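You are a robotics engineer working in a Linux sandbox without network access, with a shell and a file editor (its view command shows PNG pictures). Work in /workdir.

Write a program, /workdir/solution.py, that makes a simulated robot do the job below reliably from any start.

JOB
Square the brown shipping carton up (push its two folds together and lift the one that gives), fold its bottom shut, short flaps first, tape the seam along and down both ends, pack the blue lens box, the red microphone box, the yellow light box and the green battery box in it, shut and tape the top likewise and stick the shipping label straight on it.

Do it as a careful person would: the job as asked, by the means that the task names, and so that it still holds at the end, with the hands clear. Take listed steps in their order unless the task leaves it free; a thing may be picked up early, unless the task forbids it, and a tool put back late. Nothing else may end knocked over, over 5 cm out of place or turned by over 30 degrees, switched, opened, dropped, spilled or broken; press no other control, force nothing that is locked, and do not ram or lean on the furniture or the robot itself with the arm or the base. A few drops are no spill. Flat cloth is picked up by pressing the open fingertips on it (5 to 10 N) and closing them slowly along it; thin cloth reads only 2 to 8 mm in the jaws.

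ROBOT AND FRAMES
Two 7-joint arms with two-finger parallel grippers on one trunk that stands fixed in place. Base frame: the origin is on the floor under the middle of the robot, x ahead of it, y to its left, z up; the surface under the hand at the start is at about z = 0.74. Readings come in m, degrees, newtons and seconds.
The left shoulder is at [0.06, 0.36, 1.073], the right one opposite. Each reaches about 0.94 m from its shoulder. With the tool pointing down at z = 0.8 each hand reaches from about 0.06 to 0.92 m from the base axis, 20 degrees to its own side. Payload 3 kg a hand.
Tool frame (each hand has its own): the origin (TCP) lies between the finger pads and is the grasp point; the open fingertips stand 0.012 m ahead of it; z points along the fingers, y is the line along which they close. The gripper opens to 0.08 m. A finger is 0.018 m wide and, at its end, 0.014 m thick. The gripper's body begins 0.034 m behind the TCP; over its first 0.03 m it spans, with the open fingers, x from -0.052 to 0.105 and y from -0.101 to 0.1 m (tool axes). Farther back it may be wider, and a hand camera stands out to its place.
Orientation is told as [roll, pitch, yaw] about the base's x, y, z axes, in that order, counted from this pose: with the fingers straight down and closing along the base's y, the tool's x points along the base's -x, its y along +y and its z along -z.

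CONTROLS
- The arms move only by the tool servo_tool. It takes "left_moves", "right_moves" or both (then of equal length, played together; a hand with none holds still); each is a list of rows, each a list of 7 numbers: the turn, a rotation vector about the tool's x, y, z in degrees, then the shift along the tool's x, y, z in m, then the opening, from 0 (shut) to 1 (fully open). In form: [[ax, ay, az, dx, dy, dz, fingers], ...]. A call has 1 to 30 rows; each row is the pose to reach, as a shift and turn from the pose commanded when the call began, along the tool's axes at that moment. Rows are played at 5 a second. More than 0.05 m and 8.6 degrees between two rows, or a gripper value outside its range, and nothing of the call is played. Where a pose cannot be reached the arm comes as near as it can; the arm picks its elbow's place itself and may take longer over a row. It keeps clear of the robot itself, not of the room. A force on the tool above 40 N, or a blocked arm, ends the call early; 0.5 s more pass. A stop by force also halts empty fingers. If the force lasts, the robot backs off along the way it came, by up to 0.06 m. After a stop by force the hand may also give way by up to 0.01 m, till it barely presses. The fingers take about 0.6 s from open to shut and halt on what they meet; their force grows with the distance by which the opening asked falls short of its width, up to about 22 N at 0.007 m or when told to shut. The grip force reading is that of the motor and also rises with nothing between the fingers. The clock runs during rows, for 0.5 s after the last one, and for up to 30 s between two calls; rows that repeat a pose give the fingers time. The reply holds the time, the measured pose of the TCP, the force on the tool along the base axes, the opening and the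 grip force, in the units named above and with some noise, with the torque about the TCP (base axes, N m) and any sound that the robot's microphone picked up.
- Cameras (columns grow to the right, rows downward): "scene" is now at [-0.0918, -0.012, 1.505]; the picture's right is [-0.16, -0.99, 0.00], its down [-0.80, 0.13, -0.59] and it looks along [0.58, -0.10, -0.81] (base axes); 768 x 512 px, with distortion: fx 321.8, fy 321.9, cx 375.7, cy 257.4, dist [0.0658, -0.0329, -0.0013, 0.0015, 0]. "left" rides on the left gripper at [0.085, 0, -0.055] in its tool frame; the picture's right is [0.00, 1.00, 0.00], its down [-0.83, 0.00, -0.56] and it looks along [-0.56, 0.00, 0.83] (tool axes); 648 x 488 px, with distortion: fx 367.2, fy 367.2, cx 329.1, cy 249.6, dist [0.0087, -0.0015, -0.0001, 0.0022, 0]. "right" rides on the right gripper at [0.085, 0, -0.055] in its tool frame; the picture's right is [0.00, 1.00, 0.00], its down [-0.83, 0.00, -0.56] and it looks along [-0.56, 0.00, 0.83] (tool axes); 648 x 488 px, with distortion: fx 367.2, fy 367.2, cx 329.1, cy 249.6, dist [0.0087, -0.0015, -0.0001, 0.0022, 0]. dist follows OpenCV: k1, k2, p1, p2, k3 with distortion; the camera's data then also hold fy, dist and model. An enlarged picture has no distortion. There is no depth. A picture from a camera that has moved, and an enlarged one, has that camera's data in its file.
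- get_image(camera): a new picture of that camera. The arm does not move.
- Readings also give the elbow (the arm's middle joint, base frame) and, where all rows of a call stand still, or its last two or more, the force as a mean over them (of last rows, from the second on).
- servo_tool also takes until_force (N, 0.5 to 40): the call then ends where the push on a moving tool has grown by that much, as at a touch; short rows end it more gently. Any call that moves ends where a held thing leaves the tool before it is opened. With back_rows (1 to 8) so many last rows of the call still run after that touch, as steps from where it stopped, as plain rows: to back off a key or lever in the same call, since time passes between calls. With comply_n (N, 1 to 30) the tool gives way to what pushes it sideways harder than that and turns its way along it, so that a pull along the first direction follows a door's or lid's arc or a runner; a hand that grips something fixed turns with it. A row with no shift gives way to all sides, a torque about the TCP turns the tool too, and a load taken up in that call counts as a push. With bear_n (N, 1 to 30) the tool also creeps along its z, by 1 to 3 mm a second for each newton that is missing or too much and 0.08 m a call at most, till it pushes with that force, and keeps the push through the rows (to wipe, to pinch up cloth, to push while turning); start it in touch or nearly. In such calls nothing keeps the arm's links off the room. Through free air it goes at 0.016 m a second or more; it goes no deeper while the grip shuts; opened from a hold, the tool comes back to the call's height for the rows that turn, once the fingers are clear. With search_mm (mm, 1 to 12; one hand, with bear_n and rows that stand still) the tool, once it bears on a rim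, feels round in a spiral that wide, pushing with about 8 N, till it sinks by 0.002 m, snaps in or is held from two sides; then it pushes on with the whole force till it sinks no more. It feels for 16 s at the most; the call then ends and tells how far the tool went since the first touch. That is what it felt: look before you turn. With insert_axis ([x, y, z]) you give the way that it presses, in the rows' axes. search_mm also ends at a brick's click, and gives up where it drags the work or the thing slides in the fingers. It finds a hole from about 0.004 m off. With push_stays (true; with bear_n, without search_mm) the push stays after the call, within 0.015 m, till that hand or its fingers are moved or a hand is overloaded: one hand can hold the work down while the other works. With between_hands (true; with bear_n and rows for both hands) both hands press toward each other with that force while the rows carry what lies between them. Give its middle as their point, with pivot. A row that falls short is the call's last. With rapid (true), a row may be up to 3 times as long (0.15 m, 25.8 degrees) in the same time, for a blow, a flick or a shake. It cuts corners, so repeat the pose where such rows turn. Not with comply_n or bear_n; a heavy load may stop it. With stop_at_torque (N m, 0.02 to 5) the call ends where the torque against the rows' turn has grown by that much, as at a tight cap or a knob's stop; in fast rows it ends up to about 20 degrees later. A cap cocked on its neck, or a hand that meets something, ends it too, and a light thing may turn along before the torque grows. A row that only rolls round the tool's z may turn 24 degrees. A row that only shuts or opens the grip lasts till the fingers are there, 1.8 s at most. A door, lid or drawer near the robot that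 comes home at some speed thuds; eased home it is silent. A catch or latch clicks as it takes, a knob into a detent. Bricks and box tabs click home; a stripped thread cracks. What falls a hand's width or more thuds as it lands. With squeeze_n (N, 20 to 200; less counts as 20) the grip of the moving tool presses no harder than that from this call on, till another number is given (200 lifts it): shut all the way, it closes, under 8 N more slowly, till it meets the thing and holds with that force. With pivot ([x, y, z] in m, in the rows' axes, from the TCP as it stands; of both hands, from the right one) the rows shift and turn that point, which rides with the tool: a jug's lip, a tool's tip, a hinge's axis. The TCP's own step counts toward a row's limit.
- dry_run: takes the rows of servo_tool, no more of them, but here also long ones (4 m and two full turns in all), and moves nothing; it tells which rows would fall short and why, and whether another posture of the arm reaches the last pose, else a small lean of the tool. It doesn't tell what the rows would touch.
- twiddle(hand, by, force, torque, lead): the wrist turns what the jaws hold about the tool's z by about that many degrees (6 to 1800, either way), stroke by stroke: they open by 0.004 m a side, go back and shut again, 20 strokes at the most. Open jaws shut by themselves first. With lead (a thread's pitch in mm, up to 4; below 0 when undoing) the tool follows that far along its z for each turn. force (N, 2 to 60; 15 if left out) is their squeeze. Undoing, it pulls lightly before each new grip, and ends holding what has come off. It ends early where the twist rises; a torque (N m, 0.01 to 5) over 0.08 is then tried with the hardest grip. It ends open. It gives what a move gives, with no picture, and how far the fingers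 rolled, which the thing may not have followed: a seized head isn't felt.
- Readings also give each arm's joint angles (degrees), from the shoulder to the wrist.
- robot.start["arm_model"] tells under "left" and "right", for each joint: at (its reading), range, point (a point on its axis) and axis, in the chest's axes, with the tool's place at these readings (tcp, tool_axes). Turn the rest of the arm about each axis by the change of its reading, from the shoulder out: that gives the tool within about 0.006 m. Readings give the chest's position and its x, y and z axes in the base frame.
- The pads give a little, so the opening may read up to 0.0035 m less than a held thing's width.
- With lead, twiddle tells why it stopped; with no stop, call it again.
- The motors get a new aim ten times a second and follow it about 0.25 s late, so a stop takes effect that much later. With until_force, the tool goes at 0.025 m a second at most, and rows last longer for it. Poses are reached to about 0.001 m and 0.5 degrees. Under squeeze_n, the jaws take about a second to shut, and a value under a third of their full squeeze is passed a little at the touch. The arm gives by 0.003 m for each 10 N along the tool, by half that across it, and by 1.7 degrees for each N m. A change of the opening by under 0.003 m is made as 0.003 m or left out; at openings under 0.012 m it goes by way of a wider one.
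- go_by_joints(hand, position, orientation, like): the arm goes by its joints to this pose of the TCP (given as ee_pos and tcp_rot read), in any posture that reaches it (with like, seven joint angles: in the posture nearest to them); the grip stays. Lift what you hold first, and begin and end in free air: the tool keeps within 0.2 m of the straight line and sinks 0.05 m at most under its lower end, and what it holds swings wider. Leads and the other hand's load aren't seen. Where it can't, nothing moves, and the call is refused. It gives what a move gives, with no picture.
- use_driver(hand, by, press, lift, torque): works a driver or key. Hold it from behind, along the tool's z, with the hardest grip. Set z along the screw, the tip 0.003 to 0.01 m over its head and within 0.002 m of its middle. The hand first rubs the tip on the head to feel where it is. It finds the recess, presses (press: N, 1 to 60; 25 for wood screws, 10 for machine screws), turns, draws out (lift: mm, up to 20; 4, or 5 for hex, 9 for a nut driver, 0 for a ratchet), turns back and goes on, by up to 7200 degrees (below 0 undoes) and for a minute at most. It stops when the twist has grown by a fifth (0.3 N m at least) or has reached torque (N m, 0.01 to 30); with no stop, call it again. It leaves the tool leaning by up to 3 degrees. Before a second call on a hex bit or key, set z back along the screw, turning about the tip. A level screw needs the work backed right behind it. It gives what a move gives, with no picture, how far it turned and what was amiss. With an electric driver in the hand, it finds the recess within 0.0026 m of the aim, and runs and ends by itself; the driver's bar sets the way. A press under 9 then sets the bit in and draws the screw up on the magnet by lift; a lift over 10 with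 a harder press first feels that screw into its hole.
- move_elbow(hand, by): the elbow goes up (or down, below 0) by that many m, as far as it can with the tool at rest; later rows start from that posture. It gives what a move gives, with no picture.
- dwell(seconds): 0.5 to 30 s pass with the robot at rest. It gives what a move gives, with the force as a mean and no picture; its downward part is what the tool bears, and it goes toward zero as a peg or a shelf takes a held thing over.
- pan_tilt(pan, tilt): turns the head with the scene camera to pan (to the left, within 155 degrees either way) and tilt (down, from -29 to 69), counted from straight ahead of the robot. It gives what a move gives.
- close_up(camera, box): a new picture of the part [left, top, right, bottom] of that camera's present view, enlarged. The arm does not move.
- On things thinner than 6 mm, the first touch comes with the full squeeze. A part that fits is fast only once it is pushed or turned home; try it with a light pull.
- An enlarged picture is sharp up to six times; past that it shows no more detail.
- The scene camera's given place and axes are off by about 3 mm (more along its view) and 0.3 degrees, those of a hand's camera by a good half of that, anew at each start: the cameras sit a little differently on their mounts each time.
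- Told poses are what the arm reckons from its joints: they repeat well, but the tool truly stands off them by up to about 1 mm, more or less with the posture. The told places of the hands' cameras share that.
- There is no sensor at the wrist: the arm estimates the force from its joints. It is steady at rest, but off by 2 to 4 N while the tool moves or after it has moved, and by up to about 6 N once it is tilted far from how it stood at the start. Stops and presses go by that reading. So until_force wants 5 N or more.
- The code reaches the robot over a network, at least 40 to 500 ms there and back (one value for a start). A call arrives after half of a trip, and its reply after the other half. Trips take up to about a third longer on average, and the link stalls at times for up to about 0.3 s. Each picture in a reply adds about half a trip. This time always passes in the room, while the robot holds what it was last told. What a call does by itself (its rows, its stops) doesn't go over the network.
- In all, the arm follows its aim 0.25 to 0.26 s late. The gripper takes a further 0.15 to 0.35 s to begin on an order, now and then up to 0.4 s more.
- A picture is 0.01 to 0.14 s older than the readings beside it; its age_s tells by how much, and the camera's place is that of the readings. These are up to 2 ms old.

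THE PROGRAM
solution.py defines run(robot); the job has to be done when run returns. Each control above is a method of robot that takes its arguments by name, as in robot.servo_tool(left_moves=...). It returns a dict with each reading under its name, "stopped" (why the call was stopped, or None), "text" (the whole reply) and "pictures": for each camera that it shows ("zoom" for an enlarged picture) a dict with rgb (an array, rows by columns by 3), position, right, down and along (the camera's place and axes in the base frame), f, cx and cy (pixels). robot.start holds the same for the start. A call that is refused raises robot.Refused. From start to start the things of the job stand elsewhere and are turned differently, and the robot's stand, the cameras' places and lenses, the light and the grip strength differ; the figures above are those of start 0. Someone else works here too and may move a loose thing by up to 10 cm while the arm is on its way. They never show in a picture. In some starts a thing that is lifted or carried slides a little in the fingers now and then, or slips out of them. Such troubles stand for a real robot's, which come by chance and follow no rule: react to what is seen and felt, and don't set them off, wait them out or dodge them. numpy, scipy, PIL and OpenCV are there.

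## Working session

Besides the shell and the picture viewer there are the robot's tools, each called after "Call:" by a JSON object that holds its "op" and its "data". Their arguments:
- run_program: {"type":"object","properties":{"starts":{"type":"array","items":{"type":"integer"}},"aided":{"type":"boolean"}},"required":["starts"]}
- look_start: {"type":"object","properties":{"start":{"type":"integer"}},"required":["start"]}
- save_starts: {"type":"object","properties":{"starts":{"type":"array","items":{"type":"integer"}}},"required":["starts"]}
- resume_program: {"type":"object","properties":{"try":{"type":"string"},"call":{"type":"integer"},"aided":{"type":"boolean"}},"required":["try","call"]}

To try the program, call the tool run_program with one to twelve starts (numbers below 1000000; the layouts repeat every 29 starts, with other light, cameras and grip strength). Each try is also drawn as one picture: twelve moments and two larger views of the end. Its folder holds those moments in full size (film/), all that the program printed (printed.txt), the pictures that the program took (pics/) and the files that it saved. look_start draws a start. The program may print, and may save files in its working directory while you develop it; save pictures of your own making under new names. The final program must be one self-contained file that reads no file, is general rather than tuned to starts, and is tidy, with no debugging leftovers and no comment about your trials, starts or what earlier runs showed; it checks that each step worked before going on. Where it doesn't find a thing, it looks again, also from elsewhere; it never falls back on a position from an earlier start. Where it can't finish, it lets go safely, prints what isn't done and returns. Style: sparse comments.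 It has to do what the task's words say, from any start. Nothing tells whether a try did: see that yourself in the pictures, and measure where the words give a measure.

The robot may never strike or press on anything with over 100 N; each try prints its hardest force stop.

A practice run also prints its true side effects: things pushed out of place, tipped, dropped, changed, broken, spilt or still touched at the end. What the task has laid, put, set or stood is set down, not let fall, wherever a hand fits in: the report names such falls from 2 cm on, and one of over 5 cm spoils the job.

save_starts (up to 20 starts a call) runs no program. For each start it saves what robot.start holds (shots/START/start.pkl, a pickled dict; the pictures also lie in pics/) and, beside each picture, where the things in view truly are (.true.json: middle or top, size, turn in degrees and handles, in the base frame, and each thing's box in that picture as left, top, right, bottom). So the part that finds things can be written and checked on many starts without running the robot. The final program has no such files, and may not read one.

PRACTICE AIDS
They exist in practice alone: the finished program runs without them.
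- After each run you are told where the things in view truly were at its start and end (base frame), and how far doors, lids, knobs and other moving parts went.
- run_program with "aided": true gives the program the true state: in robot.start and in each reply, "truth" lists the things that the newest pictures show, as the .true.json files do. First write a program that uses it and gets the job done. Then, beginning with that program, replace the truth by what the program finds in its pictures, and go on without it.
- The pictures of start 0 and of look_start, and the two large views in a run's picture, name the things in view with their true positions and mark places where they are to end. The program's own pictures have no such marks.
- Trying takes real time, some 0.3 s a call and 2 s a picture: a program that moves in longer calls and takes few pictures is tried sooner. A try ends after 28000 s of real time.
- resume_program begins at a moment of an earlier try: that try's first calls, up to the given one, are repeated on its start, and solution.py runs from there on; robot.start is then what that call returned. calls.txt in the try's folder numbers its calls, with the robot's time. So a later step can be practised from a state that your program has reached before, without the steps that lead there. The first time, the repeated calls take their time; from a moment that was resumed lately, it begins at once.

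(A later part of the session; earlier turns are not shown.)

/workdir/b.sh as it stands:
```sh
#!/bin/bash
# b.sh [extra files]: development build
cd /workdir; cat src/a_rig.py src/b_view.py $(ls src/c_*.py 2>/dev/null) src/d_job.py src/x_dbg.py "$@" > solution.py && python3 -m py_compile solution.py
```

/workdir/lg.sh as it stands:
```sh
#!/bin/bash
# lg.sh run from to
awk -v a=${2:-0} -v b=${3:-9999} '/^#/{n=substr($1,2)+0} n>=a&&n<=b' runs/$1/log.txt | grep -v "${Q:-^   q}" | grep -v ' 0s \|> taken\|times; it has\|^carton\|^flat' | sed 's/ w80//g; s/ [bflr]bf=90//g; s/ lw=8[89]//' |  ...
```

```bash
cd /workdir && cat src/b_view.py src/x_dbg.py dev/truth.py
```

```text
class View:
    """A picture with its camera."""

    def __init__(self, picture):
        self.rgb = np.ascontiguousarray(picture["rgb"][..., :3])
        self.size = vec(*self.rgb.shape[1::-1])
        self.at = np.array(picture["position"], float)
        u, _, vt = np.linalg.svd(np.column_stack([picture["right"], picture["down"], picture["along"]]))
        self.R = u @ vt
        self.f = vec(picture["f"], picture.get("fy") or picture["f"])
        self.centre = vec(picture["cx"], picture["cy"])
        self.dist = np.zeros(5) if picture.get("dist") is None else np.array(picture["dist"], float)

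    def pixels(self, points):
        c = (np.asarray(points, float) - self.at) @ self.R
        depth = np.maximum(c[..., 2], 1e-6)
        x, y = np.clip(c[..., 0] / depth, -1.6, 1.6), np.clip(c[..., 1] / depth, -1.6, 1.6)
        k1, k2, p1, p2, k3 = self.dist
        r2 = x * x + y * y
        k = 1 + r2 * (k1 + r2 * (k2 + r2 * k3))
        u = x * k + 2 * p1 * x * y + p2 * (r2 + 2 * x * x)
        v = y * k + p1 * (r2 + 2 * y * y) + 2 * p2 * x * y
        return np.stack([u, v], -1) * self.f + self.centre

    def frame(self, point, radius):
        """The part of the picture round a point, for a close-up."""
        half = self.size * min(0.5, radius * self.f[1] / np.linalg.norm(point - self.at) / self.size[1])
        middle = np.clip(self.pixels(point), half, self.size - half)
        return [*(middle - half), *(middle + half)]




# ---- development only
import json, sys
np.set_printoptions(precision=4, suppress=True, linewidth=200)
LOG = open('log.txt', 'w'); LOOKS = open('looks.jsonl', 'w'); TR = {}; LASTPIC = []
def log(*a): print(*a, file=LOG, flush=True)
def short_name(n): return n.replace('brown shipping carton', 'C')
def summary(truth):
    out = []
    for t in truth:
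        n = short_name(t['name'])
        if 'now' in t:
            if abs(t['now']) > 2.5 and n not in ('C back wall', 'C right wall'): out.append(''.join(w[0] for w in n.split()[1:]) + '=%.0f' % t['now'])
        elif 'centre' in t:
            o = TR.get(n)
            if o is None or np.linalg.norm(np.subtract(o['centre'], t['centre'])) > 0.0025 or abs(o['yaw'] - t['yaw']) > 1.5 or abs(o['tilt'] - t['tilt']) > 1.5:
                out.append('%s%s y%.0f t%.0f' % (n.split()[-2 if 'box' in n else -1], t['centre'], t['yaw'], t['tilt']))
            else: continue
        TR[n] = t
    return ' '.join(sorted(out))
_take = Rig.take
def take(self, reply):
    r = _take(self, reply); self.reply = reply
    f = sys._getframe(1); names = []
    while f:
        if isinstance(f.f_locals.get('self'), Job): names.append('%s:%d' % (f.f_code.co_name, f.f_lineno))
        f = f.f_back
    s = '#%s %.0fs %s ' % (getattr(self.robot, '_n', '?'), reply.get('time', 0), names[0] if names else '')
    if 'pictures' in reply and reply['pictures']: LASTPIC.append((getattr(self.robot, '_n', 0), list(reply['pictures'])))
    for a in self.arms:
        q = np.array(reply.get(a.name + '_joint angles', [0] * 7)); m = np.minimum(q - [-164, -99, -164, 6, -164, -33, -209], [164, 99, 164, 174, 164, 179, 119] - q)
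        s += '%s%s F%s w%.0f %s' % (a.name[0].upper(), np.round(a.at, 3).tolist(), np.round(a.force).astype(int).tolist(), a.width * 1000, 'q%d!%d ' % (m.argmin() + 1, m.min()) if m.min() < 10 else '')
    if not reply.get('pictures') or 'time' in reply:
        log(s.replace(', ', ','), summary(reply.get('truth') or []).replace(', ', ','))
        log('   q', *[np.round(reply[a.name + '_joint angles']).astype(int).tolist() + np.round(reply[a.name + '_elbow'], 2).tolist() for a in self.arms])
    else: summary(reply.get('truth') or [])
    for l in reply.get('text', '').split('\n'):
        if l.strip() and not l.startswith(('left_', 'right_', 'time', 'chest', 'head', 'left joints', 'right joints', 'truth', 'stops so far')) and not reply.get('pictures'): log('   >', l[:260])
    return r
Rig.take = take
def T(rig, name):
    for t in rig.reply.get('truth') or []:
        if short_name(t['name']) == name: return t
    return TR.get(name)
def note(kind, guess, found, n):
    def js(s): return None if s is None else {k: (np.asarray(v).tolist()) for k, v in s.__dict__.items()}
    print(json.dumps({'kind': kind, 'guess': js(guess), 'true': js(found), 'pics': LASTPIC[-n:]}), file=LOOKS, flush=True)
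class Truth:
    def __init__(self, rig): self.rig = rig; self.scene = View(rig.robot.start['pictures']['scene']) if 'scene' in (rig.robot.start.get('pictures') or {}) else rig.picture('scene')
    def three(self, at, r):
        self.rig.picture('left'); self.rig.picture('right'); self.rig.picture('scene', self.scene.frame(at, r))
    def t_flat(self):
        t = T(self.rig, 'C')
        if not t: t = T(self.rig, 'C inside'); t = dict(t, centre=vec(*t['top']) + 0.045 * heading(t['yaw'] + 90))
        y = t['yaw'] + 90
        return Spot(level(t['centre'], TABLE) - 0.08 * heading(y + 90), y)
    def t_gun(self):
        t = T(self.rig, 'red tape gun'); y = t['yaw']
        return Spot(level(t['centre'], GUN_HEIGHT) - 0.0335 * heading(y) - 0.0176 * heading(y + 90), y)
    def t_label(self):
        t = T(self.rig, 'shipping label'); return Spot(vec(*t['centre']), t['yaw'] + 90)
    def t_item(self, item):
        t = T(self.rig, item.name); return Spot(vec(*t['centre']), wrapped(t['yaw'], 90))
    def t_box(self, guess):
        rig = self.rig; t = T(rig, 'C'); w = T(rig, 'C back wall')
        yaw = guess.yaw + wrapped(t['yaw'] - guess.yaw, 180); at = level((vec(*t['centre']) + vec(*w['centre'])) / 2, guess.at[2])
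        end = 'bottom' if guess.at[2] > 0.9 else 'top'; flaps = list(guess.flaps); a, l = heading(yaw), heading(yaw + 90)
        for side in ('front', 'back', 'left', 'right'):
            f = T(rig, 'C %s %s flap' % (side, end))
            if f: d = vec(*f['pivot']) - at; flaps[(0 if d @ l > 0 else 1) if side in ('front', 'back') else (2 if d @ a > 0 else 3)] = f['now']
        return Box(at, yaw, tuple(flaps), w['now'] - 90)
    def survey(self):
        self.scene = self.rig.picture('scene'); lab = self.t_label()
        r = lab, self.t_gun(), self.t_flat(), {i.name: self.t_item(i) for i in ITEMS}
        self.zoom = self.rig.picture('scene', self.scene.frame(lab.at + 0.41 * lab.left - 0.08 * UP, 0.36)); note('survey', None, lab, 2)
        return r
    def backstop(self, bench):
        xs, ys = np.arange(0.13, 0.36, 0.003), np.arange(-0.2, 0.2, 0.003)
        uv = self.zoom.pixels(bench.at + xs[:, None, None] * bench.ahead + ys[None, :, None] * bench.left).astype(np.float32)
        im = cv2.remap(self.zoom.rgb, uv[..., 0], uv[..., 1], cv2.INTER_LINEAR, borderMode=cv2.BORDER_REPLICATE).astype(float) + 3
        k = np.log(im[..., 0] / im[..., 2]); m = (k - np.median(k) > 0.4).sum(1) > 2
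        first = np.argmin(m); m[:first] = False
        d = xs[np.argmax(m)] - 0.025 if m.any() else 0.3; log('backstop', d); return bench.at[0] + d
    def flat(self, g): self.three(g.at, 0.22); r = self.t_flat(); note('flat', g, r, 3); log('flat', r); return r
    def carton(self, g): self.three(g.at - 0.03 * UP, 0.22); r = self.t_box(g); note('carton', g, r, 3); log('carton', r); return r
    def gun(self, g): self.rig.picture('right'); r = self.t_gun(); note('gun', g, r, 1); self.rig.picture('scene'); return r
    def label(self, g): self.rig.picture('right'); r = self.t_label(); note('label', g, r, 1); self.rig.picture('scene'); return r
    def item(self, item, g): self.rig.picture('left'); r = self.t_item(item); note(item.colour, g, r, 1); return r

CAM_AT, CAM_ALONG = vec(0.085, 0, -0.055), unit(vec(-0.562, 0, 0.827))
def view_pose(target, along, dist, y):
    along = unit(along); y = unit(np.asarray(y, float) - np.dot(y, along) * along)
    R = axes(along, y) @ axes(CAM_ALONG, vec(0, 1, 0)).T
    return np.asarray(target) - along * dist - R @ CAM_AT, R
def swing(rig, arm, p, R, like=None):
    rpy = Rotation.from_matrix(R @ DOWN_POSE).as_euler("xyz", degrees=True)
    rig.take(rig.robot.go_by_joints(hand=arm.name, position=[float(v) for v in p], orientation=[float(v) for v in rpy], **({} if like is None else {"like": [float(v) for v in like]}))); arm.sync()
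Eyes = Truth
```

```bash
cd /workdir && ./b.sh dev/truth.py && echo ok
```

```text
ok
```

Call:
{"op": "run_program", "data": {"starts": [30,34,50,47], "aided": true}}

```text
start 30: the program crashed; ended at 240 s after 129 calls; force stops 0; side effects: none; picture: runs/042_start30/film.png
truly, at the start (base frame, m): brown shipping carton middle [0.439, 0.19, 0.742], turned -83.0 degrees; blue lens box middle [0.508, 0.487, 0.766], turned -86.0 degrees; brown shipping carton inside top [0.394, 0.185, 0.823], turned -83.0 degrees; red microphone box middle [0.482, 0.399, 0.76], turned -2.0 degrees; yellow light box middle [0.375, 0.489, 0.759], turned 3.0 degrees; green battery box middle [0.358, 0.399, 0.758], turned -5.0 degrees; shipping label middle [0.5, -0.297, 0.825], turned -90.0 degrees; brown shipping carton back wall middle [0.458, 0.031, 0.751], turned to 178.0 degrees (shut 90.0, open 0.0); brown shipping carton back top flap middle [0.549, 0.042, 0.751], turned to 0.0 degrees (shut 90.0, open 0.0); brown shipping carton back bottom flap middle [0.367, 0.02, 0.751], turned to 0.0 degrees (shut 90.0, open 0.0); brown shipping carton front top flap middle [0.529, 0.201, 0.742], turned to 0.0 degrees (shut 90.0, open 0.0); brown shipping carton left wall middle [0.435, 0.22, 0.748], turned to 2.0 degrees (shut 90.0, open 0.0); brown shipping carton left top flap middle [0.522, 0.231, 0.748], turned to 0.0 degrees (shut 90.0, open 0.0); shallow goods tray middle [0.43, 0.445, 0.747], turned -90.0 degrees; brown shipping carton front bottom flap middle [0.348, 0.179, 0.742], turned to 0.0 degrees (shut 90.0, open 0.0); brown shipping carton left bottom flap middle [0.348, 0.209, 0.748], turned to 0.0 degrees (shut 90.0, open 0.0)
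truly, at the end (base frame, m): brown shipping carton middle [0.433, 0.156, 0.792], turned 0.0 degrees; blue lens box middle [0.508, 0.487, 0.766], turned -86.0 degrees; red microphone box middle [0.482, 0.399, 0.76], turned -2.0 degrees; yellow light box middle [0.375, 0.489, 0.759], turned 3.0 degrees; green battery box middle [0.358, 0.399, 0.758], turned -5.0 degrees; shipping label middle [0.5, -0.297, 0.825], turned -90.0 degrees; shallow goods tray middle [0.43, 0.445, 0.747], turned -90.0 degrees; brown shipping carton back top flap middle [0.439, -0.034, 0.874], turned to -41.4 degrees (shut 90.0, open 0.0); red tape gun middle [0.448, -0.197, 0.779], turned 7.0 degrees; label feeder middle [0.526, -0.297, 0.787], turned -90.0 degrees; brown shipping carton front top flap middle [0.433, 0.183, 0.874], turned to -41.2 degrees (shut 90.0, open 0.0); packing tool board middle [0.44, -0.235, 0.745], turned -90.0 degrees; brown shipping carton back wall middle [0.439, -0.007, 0.792], turned to 92.4 degrees (shut 90.0, open 0.0); brown shipping carton right top flap middle [0.548, 0.075, 0.88], turned to 0.1 degrees (shut 90.0, open 0.0); brown shipping carton left top flap middle [0.325, 0.075, 0.88], turned to 0.0 degrees (shut 90.0, open 0.0); lilac t-shirt middle [0.768, 0.757, 0.784], its own corners (two of the hem, then the upper outer ends) [[0.862, 0.765, 0.743], [0.758, 0.738, 0.742], [0.849, 0.886, 0.752], [0.837, 0.698, 0.741]], the middle of its top edge [0.658, 0.789, 0.744], 12% lying open
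truly, parts that move: brown shipping carton back wall turns from 90 (shut) to 0 (open) degrees: 178 at the start, 45 to 178 on the way, 92.4 at the end; brown shipping carton back top flap turns from 90 (shut) to 0 (open) degrees: 0 at the start, -83.7 to 0.9 on the way, -41.4 at the end; brown shipping carton back bottom flap turns from 90 (shut) to 0 (open) degrees: 0 at the start, 0 to 90.3 on the way, 90.1 at the end; brown shipping carton front top flap turns from 90 (shut) to 0 (open) degrees: 0 at the start, -83.4 to 1.7 on the way, -41.2 at the end; brown shipping carton left wall turns from 90 (shut) to 0 (open) degrees: 2 at the start, 2 to 135 on the way, 87.6 at the end; brown shipping carton left top flap turns from 90 (shut) to 0 (open) degrees: 0 at the start, 0 to 0 on the way, 0 at the end; brown shipping carton front bottom flap turns from 90 (shut) to 0 (open) degrees: 0 at the start, 0 to 90.4 on the way, 90.3 at the end; brown shipping carton left bottom flap turns from 90 (shut) to 0 (open) degrees: 0 at the start, 0 to 172 on the way, 90 at the end
Traceback (most recent call last):
  File "solution.py", line 716, in run
    step()
    ~~~~^^
  File "solution.py", line 635, in pack
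    self.put_in(item, self.take_item(item))
                      ~~~~~~~~~~~~~~^^^^^^
  File "solution.py", line 647, in take_item
    rig.ready({arm: grasp(spot, 0.2)}, {arm: grasp(spot, 0.12)}, twist=30)
    ~~~~~~~~~^^^^^^^^^^^^^^^^^^^^^^^^^^^^^^^^^^^^^^^^^^^^^^^^^^^^^^^^^^^^^
  File "solution.py", line 252, in ready
    self.both(*poses, hold=1, slack=0.05, **options)
    ~~~~~~~~~^^^^^^^^^^^^^^^^^^^^^^^^^^^^^^^^^^^^^^^
  File "solution.py", line 242, in both
    return self.move({arm: [pose[arm] for pose in poses] for arm in poses[0]}, **options)
           ~~~~~~~~~^^^^^^^^^^^^^^^^^^^^^^^^^^^^^^^^^^^^^^^^^^^^^^^^^^^^^^^^^^^^^^^^^^^^^
  File "solution.py", line 213, in move
    why = self.play(rows[first:first + size], slack, options)
  File "solution.py", line 230, in play
    reply = self.take(self.robot.servo_tool(**moves, **options))
  File "solution.py", line 755, in take
    log(s.replace(', ', ','), summary(reply.get('truth') or []).replace(', ', ','))
                              ~~~~~~~^^^^^^^^^^^^^^^^^^^^^^^^^^
  File "solution.py", line 738, in summary
    out.append('%s%s y%.0f t%.0f' % (n.split()[-2 if 'box' in n else -1], t['centre'], t['yaw'], t['tilt']))
                                                                                       ~^^^^^^^
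KeyError: 'yaw'

start 34: the program ran to its end; ended at 304 s after 166 calls; force stops 1, the hardest at 40 N; side effects: none; picture: runs/042_start34/film.png
truly, at the start (base frame, m): brown shipping carton middle [0.648, 0.053, 0.742], turned -108.0 degrees; blue lens box middle [0.758, 0.337, 0.766], turned -86.0 degrees; brown shipping carton inside top [0.606, 0.066, 0.823], turned -108.0 degrees; red microphone box middle [0.732, 0.249, 0.76], turned -2.0 degrees; yellow light box middle [0.625, 0.339, 0.759], turned 3.0 degrees; green battery box middle [0.608, 0.249, 0.758], turned -5.0 degrees; shipping label middle [0.75, -0.447, 0.825], turned -90.0 degrees; brown shipping carton back wall middle [0.6, -0.099, 0.751], turned to 178.0 degrees (shut 90.0, open 0.0); brown shipping carton back bottom flap middle [0.513, -0.072, 0.751], turned to 0.0 degrees (shut 90.0, open 0.0); brown shipping carton back top flap middle [0.687, -0.127, 0.751], turned to 0.0 degrees (shut 90.0, open 0.0); shallow goods tray middle [0.68, 0.295, 0.747], turned -90.0 degrees; brown shipping carton front bottom flap middle [0.561, 0.081, 0.742], turned to 0.0 degrees (shut 90.0, open 0.0); brown shipping carton left wall middle [0.658, 0.081, 0.748], turned to 2.0 degrees (shut 90.0, open 0.0); red tape gun middle [0.69, -0.322, 0.779], turned 0.0 degrees; brown shipping carton left bottom flap middle [0.574, 0.108, 0.748], turned to 0.0 degrees (shut 90.0, open 0.0); brown shipping carton front top flap middle [0.735, 0.025, 0.742], turned to 0.0 degrees (shut 90.0, open 0.0)
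truly, at the end (base frame, m): brown shipping carton middle [0.533, 0.106, 0.792], turned -1.0 degrees; blue lens box middle [0.464, 0.039, 0.769], turned -2.0 degrees; red microphone box middle [0.541, 0.032, 0.76], turned 89.0 degrees; yellow light box middle [0.538, -0.003, 0.791], turned -90.0 degrees; green battery box middle [0.608, 0.249, 0.758], turned -5.0 degrees; shipping label middle [0.75, -0.447, 0.825], turned -90.0 degrees; shallow goods tray middle [0.68, 0.295, 0.747], turned -90.0 degrees; brown shipping carton front top flap middle [0.534, 0.133, 0.874], turned to -41.0 degrees (shut 90.0, open 0.0); brown shipping carton front bottom flap middle [0.533, 0.065, 0.742], turned to 90.3 degrees (shut 90.0, open 0.0); brown shipping carton right wall middle [0.647, 0.023, 0.792], turned to 87.6 degrees (shut 90.0, open 0.0); brown shipping carton right top flap middle [0.647, 0.023, 0.88], turned to 0.1 degrees (shut 90.0, open 0.0); brown shipping carton right bottom flap middle [0.607, 0.022, 0.746], turned to 90.0 degrees (shut 90.0, open 0.0); brown shipping carton back top flap middle [0.537, -0.084, 0.874], turned to -40.8 degrees (shut 90.0, open 0.0); brown shipping carton back bottom flap middle [0.538, -0.017, 0.742], turned to 90.0 degrees (shut 90.0, open 0.0); brown shipping carton left wall middle [0.424, 0.025, 0.792], turned to 87.6 degrees (shut 90.0, open 0.0); brown shipping carton left top flap middle [0.424, 0.025, 0.88], turned to 0.0 degrees (shut 90.0, open 0.0)
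truly, parts that move: brown shipping carton back wall turns from 90 (shut) to 0 (open) degrees: 178 at the start, 45 to 178 on the way, 92.4 at the end; brown shipping carton back bottom flap turns from 90 (shut) to 0 (open) degrees: 0 at the start, 0 to 90.3 on the way, 90 at the end; brown shipping carton back top flap turns from 90 (shut) to 0 (open) degrees: 0 at the start, -83.3 to 1.1 on the way, -40.8 at the end; brown shipping carton front bottom flap turns from 90 (shut) to 0 (open) degrees: 0 at the start, 0 to 90.4 on the way, 90.3 at the end; brown shipping carton left wall turns from 90 (shut) to 0 (open) degrees: 2 at the start, 2 to 135 on the way, 87.6 at the end; brown shipping carton left bottom flap turns from 90 (shut) to 0 (open) degrees: 0 at the start, 0 to 172 on the way, 90 at the end; brown shipping carton front top flap turns from 90 (shut) to 0 (open) degrees: 0 at the start, -83.5 to 2.1 on the way, -41 at the end; brown shipping carton left top flap turns from 90 (shut) to 0 (open) degrees: 0 at the start, 0 to 0 on the way, 0 at the end
Stopped: stopped in row 2 (left hand): the force on the tool passed its limit at 40 N (the readings are from after the stop); the commanded pose is now the measured one. Not done: packing the goods, folding the top shut, taping the top, sticking the label on.

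start 50: the program ran to its end; ended at 496 s after 252 calls; force stops 1, the hardest at 44 N; side effects: ship label is still touched; picture: runs/042_start50/film.png
truly, at the start (base frame, m): brown shipping carton middle [0.606, 0.091, 0.742], turned -99.0 degrees; blue lens box middle [0.71, 0.377, 0.766], turned -87.0 degrees; brown shipping carton inside top [0.562, 0.098, 0.823], turned -99.0 degrees; red microphone box middle [0.683, 0.289, 0.76], turned -3.0 degrees; yellow light box middle [0.577, 0.38, 0.759], turned 2.0 degrees; green battery box middle [0.559, 0.29, 0.758], turned -6.0 degrees; shipping label middle [0.695, -0.407, 0.825], turned -91.0 degrees; brown shipping carton back bottom flap middle [0.491, -0.052, 0.751], turned to 0.0 degrees (shut 90.0, open 0.0); brown shipping carton back wall middle [0.581, -0.067, 0.751], turned to 178.0 degrees (shut 90.0, open 0.0); brown shipping carton front bottom flap middle [0.516, 0.105, 0.742], turned to 0.0 degrees (shut 90.0, open 0.0); brown shipping carton left bottom flap middle [0.525, 0.135, 0.748], turned to 0.0 degrees (shut 90.0, open 0.0); brown shipping carton back top flap middle [0.671, -0.081, 0.751], turned to 0.0 degrees (shut 90.0, open 0.0); brown shipping carton left wall middle [0.611, 0.121, 0.748], turned to 2.0 degrees (shut 90.0, open 0.0); brown shipping carton front top flap middle [0.696, 0.077, 0.742], turned to 0.0 degrees (shut 90.0, open 0.0); brown shipping carton left top flap middle [0.697, 0.107, 0.748], turned to 0.0 degrees (shut 90.0, open 0.0); red tape gun middle [0.636, -0.282, 0.779], turned -1.0 degrees
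truly, at the end (base frame, m): brown shipping carton middle [0.54, 0.126, 0.792], turned 11.0 degrees; shipping label middle [0.549, 0.036, 0.864], turned -35.0 degrees; brown shipping carton back top flap middle [0.566, 0.005, 0.843], turned to 89.9 degrees (shut 90.0, open 0.0); brown shipping carton left top flap middle [0.487, 0.033, 0.839], turned to 89.7 degrees (shut 90.0, open 0.0); brown shipping carton back wall middle [0.573, -0.035, 0.792], turned to 91.2 degrees (shut 90.0, open 0.0); brown shipping carton front top flap middle [0.548, 0.086, 0.843], turned to 89.9 degrees (shut 90.0, open 0.0); brown shipping carton right top flap middle [0.627, 0.058, 0.839], turned to 89.7 degrees (shut 90.0, open 0.0); brown shipping carton left wall middle [0.447, 0.025, 0.792], turned to 88.8 degrees (shut 90.0, open 0.0); brown shipping carton left bottom flap middle [0.487, 0.033, 0.745], turned to 89.7 degrees (shut 90.0, open 0.0); brown shipping carton front bottom flap middle [0.548, 0.086, 0.742], turned to 90.0 degrees (shut 90.0, open 0.0); brown shipping carton right wall middle [0.667, 0.066, 0.792], turned to 88.8 degrees (shut 90.0, open 0.0); red tape gun middle [0.638, -0.283, 0.779], turned -1.0 degrees; shallow goods tray middle [0.632, 0.336, 0.747], turned -91.0 degrees; packing tool board middle [0.637, -0.345, 0.745], turned -90.0 degrees; carton leaflet middle [0.979, -0.014, 0.873], turned -104.0 degrees; label feeder middle [0.722, -0.407, 0.787], turned -90.0 degrees
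truly, parts that move: brown shipping carton back bottom flap turns from 90 (shut) to 0 (open) degrees: 0 at the start, 0 to 90.3 on the way, 90 at the end; brown shipping carton back wall turns from 90 (shut) to 0 (open) degrees: 178 at the start, 45 to 178 on the way, 91.2 at the end; brown shipping carton front bottom flap turns from 90 (shut) to 0 (open) degrees: 0 at the start, 0 to 90.4 on the way, 90 at the end; brown shipping carton left bottom flap turns from 90 (shut) to 0 (open) degrees: 0 at the start, 0 to 172 on the way, 89.7 at the end; brown shipping carton back top flap turns from 90 (shut) to 0 (open) degrees: 0 at the start, -83.2 to 90.1 on the way, 89.9 at the end; brown shipping carton left wall turns from 90 (shut) to 0 (open) degrees: 2 at the start, 2 to 135 on the way, 88.8 at the end; brown shipping carton front top flap turns from 90 (shut) to 0 (open) degrees: 0 at the start, -84.1 to 90 on the way, 89.9 at the end; brown shipping carton left top flap turns from 90 (shut) to 0 (open) degrees: 0 at the start, 0 to 108.2 on the way, 89.7 at the end
Stopped: stopped in row 5 (right hand): the force on the tool passed its limit at 44 N (the readings are from after the stop); the commanded pose is now the measured one. Not done: sticking the label on.

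start 47: the program ran to its end; ended at 19 s after 18 calls; force stops 1, the hardest at 40 N; side effects: tape gun is still touched; picture: runs/042_start47/film.png
truly, at the start (base frame, m): brown shipping carton middle [0.448, 0.054, 0.742], turned -86.0 degrees; blue lens box middle [0.524, 0.366, 0.766], turned -87.0 degrees; brown shipping carton inside top [0.404, 0.051, 0.823], turned -86.0 degrees; red microphone box middle [0.497, 0.279, 0.76], turned -3.0 degrees; yellow light box middle [0.391, 0.37, 0.759], turned 2.0 degrees; green battery box middle [0.373, 0.28, 0.758], turned -6.0 degrees; shipping label middle [0.504, -0.418, 0.825], turned -91.0 degrees; brown shipping carton back top flap middle [0.551, -0.099, 0.751], turned to 0.0 degrees (shut 90.0, open 0.0); shallow goods tray middle [0.446, 0.325, 0.747], turned -91.0 degrees; brown shipping carton back wall middle [0.46, -0.106, 0.751], turned to 178.0 degrees (shut 90.0, open 0.0); carton leaflet middle [0.781, 0.048, 0.873], turned -108.0 degrees; red tape gun middle [0.446, -0.292, 0.779], turned -1.0 degrees; brown shipping carton front top flap middle [0.539, 0.06, 0.742], turned to 0.0 degrees (shut 90.0, open 0.0); brown shipping carton back bottom flap middle [0.369, -0.112, 0.751], turned to 0.0 degrees (shut 90.0, open 0.0); brown shipping carton left top flap middle [0.533, 0.09, 0.748], turned to 0.0 degrees (shut 90.0, open 0.0); label feeder middle [0.53, -0.418, 0.787], turned -91.0 degrees
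truly, at the end (base frame, m): brown shipping carton middle [0.39, 0.077, 0.742], turned -89.0 degrees; brown shipping carton inside top [0.345, 0.076, 0.823], turned -89.0 degrees; red microphone box middle [0.497, 0.279, 0.76], turned -3.0 degrees; yellow light box middle [0.391, 0.37, 0.759], turned 2.0 degrees; green battery box middle [0.373, 0.28, 0.758], turned -6.0 degrees; shipping label middle [0.504, -0.418, 0.825], turned -91.0 degrees; red tape gun middle [0.387, -0.284, 0.784], turned 17.0 degrees; brown shipping carton left wall middle [0.389, 0.107, 0.748], turned to 2.0 degrees (shut 90.0, open 0.0); brown shipping carton right wall middle [0.393, -0.113, 0.745], turned to 2.0 degrees (shut 90.0, open 0.0); brown shipping carton back wall middle [0.393, -0.083, 0.751], turned to 178.0 degrees (shut 90.0, open 0.0); brown shipping carton left top flap middle [0.476, 0.109, 0.748], turned to 0.0 degrees (shut 90.0, open 0.0); brown shipping carton left bottom flap middle [0.302, 0.106, 0.748], turned to 0.2 degrees (shut 90.0, open 0.0); brown shipping carton right top flap middle [0.481, -0.111, 0.745], turned to -0.0 degrees (shut 90.0, open 0.0); brown shipping carton right bottom flap middle [0.306, -0.115, 0.745], turned to -0.0 degrees (shut 90.0, open 0.0); shallow goods tray middle [0.446, 0.325, 0.747], turned -91.0 degrees; brown shipping carton back top flap middle [0.484, -0.081, 0.751], turned to 0.0 degrees (shut 90.0, open 0.0)
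truly, parts that move: brown shipping carton back top flap turns from 90 (shut) to 0 (open) degrees: 0 at the start, 0 to 0 on the way, 0 at the end; brown shipping carton back wall turns from 90 (shut) to 0 (open) degrees: 178 at the start, 178 to 178 on the way, 178 at the end; brown shipping carton front top flap turns from 90 (shut) to 0 (open) degrees: 0 at the start, 0 to 0 on the way, 0 at the end; brown shipping carton back bottom flap turns from 90 (shut) to 0 (open) degrees: 0 at the start, 0 to 0.4 on the way, 0.4 at the end; brown shipping carton left top flap turns from 90 (shut) to 0 (open) degrees: 0 at the start, 0 to 0 on the way, 0 at the end; brown shipping carton left wall turns from 90 (shut) to 0 (open) degrees: 2 at the start, 2 to 2 on the way, 2 at the end; brown shipping carton left bottom flap turns from 90 (shut) to 0 (open) degrees: 0 at the start, 0 to 0.2 on the way, 0.2 at the end; brown shipping carton right bottom flap turns from 90 (shut) to 0 (open) degrees: -0 at the start, -0 to -0 on the way, -0 at the end
Stopped: stopped in row 5 (right hand): the force on the tool passed its limit at 40 N (the readings are from after the stop); the commanded pose is now the measured one. Not done: squaring the carton up, folding the bottom shut, taping the bottom, turning the carton over, packing the goods, folding the top shut, taping the top, sticking the label on.
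```

```bash
cd /workdir && ./lg.sh 042_start47 0 30 220; echo; ./lg.sh 042_start34 158 170 220; echo; ./lg.sh 042_start50 205 260 220
```

```text
#2 4s survey:361 L[0.45,0.399,1.15] F[0,1,1] R[0.45,-0.401,1.15] F[0,0,-2]  board[0.445,-0.355,0.745] y-91 t0
backstop 0.13500000000000004
#5 6s square_up:406 L[0.47,0.166,0.98] F[-1,0,1] R[0.497,-0.213,0.98] F[0,-1,-1]  
#9 9s slide_flat:382 L[0.445,0.089,0.792] F[0,-1,1] R[0.462,-0.141,0.796] F[-2,1,-1]  
#10 10s slide_flat:383 L[0.445,0.088,0.772] F[0,0,0] R[0.461,-0.142,0.775] F[1,0,0]  
#11 11s slide_flat:383 L[0.446,0.089,0.764] F[-1,1,5] R[0.462,-0.142,0.767] F[2,0,4]  
#12 12s slide_flat:383 L[0.446,0.089,0.763] F[-1,1,11] R[0.462,-0.141,0.766] F[1,0,6]  
#13 14s slide_flat:385 L[0.384,0.113,0.763] F[2,-3,10] R[0.379,-0.117,0.766] F[2,0,1]  C[0.39,0.077,0.742] y-89 t0
#14 15s slide_flat:386 L[0.382,0.114,0.789] F[-2,-1,-1] R[0.378,-0.117,0.794] F[-2,0,-5]  
#15 17s square_up:406 L[0.413,0.189,0.98] F[-2,-1,1] R[0.406,-0.192,0.98] F[0,0,-3]  gun[0.394,-0.284,0.779] y23 t0
#19 19s square_up:414 L[0.389,0.203,0.797] F[1,-2,2] w48 R[0.399,-0.205,0.808] F[2,-3,2] w48  gun[0.387,-0.284,0.784] y17 t11
   > stopped in row 5 (right hand): the force on the tool passed its limit at 40 N (the readings are from after the stop); the commanded pose is now the measured one

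#158 286s take_item:651 L[0.625,0.339,0.774] F[-1,3,-1] w52 R[0.54,-0.29,1.063] F[1,1,1]  btf=-41 ftf=-41
#159 288s take_item:652 L[0.625,0.339,0.974] F[-1,4,-3] w52 R[0.54,-0.29,1.063] F[1,1,0]  btf=-41 ftf=-41 light[0.625,0.339,0.959] y3 t0
#160 291s put_in:663 L[0.539,0.0,0.983] F[0,2,-1] w52 R[0.54,-0.291,1.063] F[0,1,0]  btf=-41 ftf=-41 light[0.539,0.001,0.968] y-90 t0
#161 293s put_in:664 L[0.539,0.001,0.853] F[-1,1,-2] w52 R[0.54,-0.29,1.063] F[1,1,0]  btf=-41 light[0.54,0.001,0.838] y-90 t0
#162 295s put_in:665 L[0.54,0.001,0.812] F[0,1,-2] w52 R[0.54,-0.29,1.063] F[1,1,0]  btf=-41 light[0.54,0.001,0.797] y-90 t0
#163 297s put_in:666 L[0.54,0.001,0.812] F[0,1,0] w64 R[0.54,-0.29,1.063] F[1,1,0]  btf=-41 light[0.54,0.0,0.791] y-90 t0
#164 300s put_in:667 L[0.539,0.001,0.983] F[-1,1,-1] w64 R[0.54,-0.29,1.063] F[2,1,1]  btf=-41 ftf=-41
#165 303s take_item:647 L[0.607,0.25,0.892] F[-2,0,0] R[0.54,-0.29,1.063] F[2,2,-1]  btf=-41 ftf=-41
#167 304s take_item:649 L[0.608,0.249,0.826] F[1,-1,-1] R[0.54,-0.29,1.063] F[1,0,0]  C[0.533,0.106,0.792] y-1 t90 btf=-41 ftf=-41 lens[0.464,0.039,0.769] y-2 t0 light[0.538,-0.003,0.791] y-90 t0 microphone[0.541,0.032,0
   > stopped in row 2 (left hand): the force on the tool passed its limit at 40 N (the readings are from after the stop); the commanded pose is now the measured one

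#205 376s take_gun:578 L[0.538,0.223,1.033] F[-1,-1,0] R[0.604,-0.3,0.779] F[1,3,-2] w48  btf=42 ftf=43 ltf=88 rtf=88
#206 379s take_gun:579 L[0.538,0.223,1.033] F[-1,-1,0] R[0.604,-0.3,0.779] F[1,3,-2] w22  btf=42 ftf=43 ltf=88 rtf=88
#207 380s take_gun:580 L[0.538,0.223,1.033] F[-1,-1,0] R[0.603,-0.3,0.809] F[0,3,-7] w22  btf=42 ftf=43 gun[0.636,-0.283,0.808] y-1 t0 ltf=88 rtf=88
#208 382s take_gun:581 L[0.538,0.223,1.033] F[-1,0,0] R[0.603,-0.3,1.079] F[1,1,-7] w22  btf=42 ftf=43 gun[0.636,-0.283,1.079] y-1 t0 ltf=88 rtf=88
#209 388s tape:602 L[0.513,0.131,1.016] F[1,1,-1] w68 R[0.757,0.03,1.105] F[1,1,-4] w22  btf=42 ftf=43 gun[0.764,0.03,1.069] y178 t90 leaflet[0.979,-0.014,0.873] y-104 t0 ltf=88 rtf=88
#210 390s tape:603 L[0.473,0.03,0.926] F[-1,-1,0] w68 R[0.756,0.029,1.105] F[1,1,-4] w22  btf=42 ftf=43 ltf=88 rtf=88
#211 391s tape:604 L[0.473,0.03,0.869] F[2,1,10] w68 R[0.756,0.03,1.105] F[1,1,-5] w22  btf=78 ftf=79 ltf=89 rtf=89
#212 393s tape:604 L[0.473,0.03,0.861] F[-2,1,13] w67 R[0.756,0.03,1.105] F[1,2,-5] w22  btf=88 ftf=88 ltf=90 rtf=90
#213 396s tape:606 L[0.473,0.03,0.86] F[-1,1,12] w67 R[0.756,0.03,0.958] F[0,2,-3] w22  btf=89 ftf=89 gun[0.763,0.031,0.921] y179 t90 ltf=90 rtf=90
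#214 398s tape:607 L[0.473,0.03,0.86] F[-2,1,12] w67 R[0.74,0.03,0.958] F[5,4,-4] w22  btf=89 ftf=89 gun[0.749,0.03,0.922] y178 t90 ltf=90 rtf=90
   > heard: rip
#215 402s tape:608 L[0.473,0.03,0.86] F[-1,0,10] w68 R[0.705,0.03,1.023] F[0,3,2] w22  btf=90 ftf=90 gun[0.717,0.03,0.988] y179 t90 ltf=90 rtf=90
   > heard: rip, rip
#216 405s tape:609 L[0.473,0.03,0.86] F[-1,0,10] w68 R[0.609,0.031,1.031] F[2,2,5] w22  btf=90 ftf=90 gun[0.626,0.031,0.998] y163 t90 ltf=90 rtf=90
   > heard: rip, rip
#217 410s tape:610 L[0.537,0.119,0.894] F[-2,0,-1] R[0.609,0.031,1.031] F[0,3,4] w22  btf=90 ftf=90 gun[0.626,0.031,0.997] y170 t90 ltf=90 rtf=90
#218 411s tape:612 L[0.537,0.099,0.865] F[-1,0,0] R[0.609,0.031,1.031] F[0,3,5] w22  btf=90 ftf=90 ltf=90 rtf=90
#219 413s tape:612 L[0.537,0.1,0.86] F[-4,1,14] R[0.608,0.031,1.031] F[0,3,4] w22  btf=90 ftf=90 gun[0.625,0.031,0.998] y167 t90 ltf=90 rtf=90
#220 419s tape:613 L[0.537,0.1,0.86] F[-4,1,14] R[0.338,0.03,1.007] F[1,1,4] w22  btf=90 ftf=90 gun[0.373,0.03,0.995] y0 t90 ltf=90 rtf=90
   > heard: rip, rip, rip, rip
#221 424s tape:614 L[0.537,0.1,0.86] F[-3,0,14] R[0.289,0.031,0.92] F[-3,4,-5] w22  btf=90 ftf=90 gun[0.327,0.031,0.915] y1 t90 ltf=90 rtf=90
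   > heard: snap, rip, snap, rip
#222 427s tape:616 L[0.537,0.1,0.86] F[-3,1,14] R[0.326,0.031,0.948] F[-6,2,-3] w22  btf=90 ftf=90 gun[0.361,0.031,0.933] y0 t90 ltf=90 rtf=90
   > heard: snap
#223 430s tape:619 L[0.537,0.1,0.86] F[-4,1,15] R[0.356,0.03,1.079] F[-1,3,-4] w22  btf=90 ftf=90 gun[0.386,0.03,1.057] y1 t90 ltf=90 rtf=90
#224 432s tape:620 L[0.537,0.22,1.033] F[0,-1,-2] R[0.356,0.03,1.079] F[0,3,-5] w22  btf=90 ftf=90 ltf=90 rtf=90
#225 433s tape:621 L[0.537,0.22,1.034] F[-1,0,-1] R[0.569,0.03,1.112] F[-1,2,-4] w22  btf=90 ftf=90 gun[0.587,0.03,1.079] y63 t90 ltf=90 rtf=90
#226 440s return_gun:585 L[0.537,0.22,1.034] F[-1,1,0] R[0.603,-0.299,0.81] F[1,2,-6] w22  btf=90 ftf=90 gun[0.637,-0.282,0.809] y-1 t0 ltf=90 rtf=90
#227 442s return_gun:586 L[0.537,0.22,1.033] F[-1,1,0] R[0.604,-0.299,0.779] F[0,2,-6] w22  btf=90 ftf=90 gun[0.637,-0.283,0.779] y-1 t0 ltf=90 rtf=90
#228 444s return_gun:587 L[0.537,0.22,1.033] F[-1,1,0] R[0.603,-0.299,0.779] F[1,2,-3] w48  btf=90 ftf=90 ltf=90 rtf=90
#229 446s return_gun:588 L[0.537,0.22,1.033] F[0,-1,-1] R[0.604,-0.299,1.029] F[1,1,-3] w48  btf=90 ftf=90 ltf=90 rtf=90
#230 449s look:353 L[0.537,0.22,1.033] F[0,-1,-1] R[0.537,-0.159,1.033] F[0,2,-1]  btf=90 ftf=90 ltf=90 rtf=90
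#231 451s look:353 L[0.537,0.22,1.033] F[0,-2,-1] R[0.537,-0.16,1.033] F[1,2,-1]  btf=90 ftf=90 ltf=90 rtf=90
#235 453s park:358 L[0.537,0.351,1.063] F[0,-2,-1] R[0.537,-0.16,1.033] F[0,2,-1]  btf=90 ftf=90 ltf=90 rtf=90
#236 458s stick_label:679 L[0.537,0.35,1.063] F[-1,-1,-1] R[0.665,-0.407,0.965] F[4,-1,-3] w50  btf=90 ftf=90 ltf=90 rtf=90
#239 460s stick_label:682 L[0.537,0.35,1.063] F[0,0,-1] R[0.618,-0.406,0.84] F[4,-1,-2] w50  btf=90 ftf=90 ltf=90 rtf=90
#240 461s stick_label:683 L[0.537,0.35,1.063] F[-1,0,-1] R[0.652,-0.407,0.84] F[4,-2,-2] w50  btf=90 ftf=90 ltf=90 rtf=90
#241 463s stick_label:684 L[0.537,0.35,1.063] F[0,0,-1] R[0.656,-0.406,0.851] F[5,-2,2] w0  btf=90 ftf=90 label[0.705,-0.406,0.839] y-91 t0 ltf=90 rtf=90
#242 467s stick_label:685 L[0.537,0.35,1.063] F[0,0,-1] R[0.678,-0.407,0.985] F[4,-3,-2] w0  btf=90 ftf=90 label[0.708,-0.407,0.941] y-91 t58 ltf=90 rtf=90
#243 473s stick_label:692 L[0.537,0.35,1.063] F[-1,0,-1] R[0.525,-0.01,0.965] F[4,-2,-1] w0  btf=90 ftf=90 label[0.556,-0.009,0.921] y-89 t58 ltf=90 rtf=90
#244 477s stick_label:693 L[0.537,0.35,1.063] F[-1,0,-1] R[0.503,-0.009,0.888] F[4,-3,6] w0  btf=90 ftf=90 label[0.55,-0.008,0.868] y-90 t22 ltf=90 rtf=90
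#245 479s stick_label:694 L[0.537,0.35,1.063] F[-1,0,-1] R[0.503,-0.009,0.888] F[2,-2,-1] w12  btf=90 ftf=90 ltf=90 rtf=90
#246 483s stick_label:695 L[0.537,0.35,1.063] F[-1,0,-2] R[0.444,-0.01,0.896] F[4,-2,-2] w12  btf=90 ftf=90 label[0.488,-0.009,0.87] y-90 t26 ltf=90 rtf=90
#247 485s stick_label:697 L[0.537,0.351,1.063] F[-1,-1,-1] R[0.537,-0.01,0.946] F[1,2,-2]  btf=90 ftf=90 label[0.522,0.01,0.905] y-86 t69 ltf=90 rtf=90
#248 487s stick_label:699 L[0.537,0.35,1.063] F[0,-1,-1] R[0.537,-0.01,0.871] F[1,1,-2]  btf=90 ftf=90 label[0.526,0.024,0.864] y-47 t0 ltf=90 rtf=90
#249 489s stick_label:700 L[0.537,0.35,1.063] F[0,-1,-1] R[0.537,-0.01,0.872] F[1,1,-2]  btf=90 ftf=90 label[0.526,0.023,0.87] y-47 t17 ltf=90 rtf=90
#250 491s stick_label:699 L[0.537,0.35,1.063] F[0,-1,-1] R[0.537,-0.009,0.872] F[1,0,-1] w42  C[0.539,0.112,0.792] y1 t90 btf=90 ftf=90 label[0.536,0.028,0.864] y-44 t3 ltf=90 rtf=90
#251 493s stick_label:700 L[0.537,0.35,1.063] F[0,-1,-1] R[0.537,-0.01,0.871] F[2,1,-3] w42  btf=90 ftf=90 label[0.536,0.029,0.866] y-44 t15 ltf=90 rtf=90
#252 495s stick_label:699 L[0.537,0.35,1.063] F[0,-1,-1] R[0.537,-0.01,0.874] F[1,0,1] w0  C[0.54,0.126,0.792] y10 t90 btf=90 ftf=90 label[0.549,0.036,0.864] y-35 t0 ltf=90 rtf=90
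#253 496s stick_label:700 L[0.537,0.351,1.063] F[-1,0,-1] R[0.538,-0.01,0.871] F[-1,1,-1] w0  btf=90 ftf=90 ltf=90 rtf=90
   > stopped in row 5 (right hand): the force on the tool passed its limit at 44 N (the readings are from after the stop); the commanded pose is now the measured one
```

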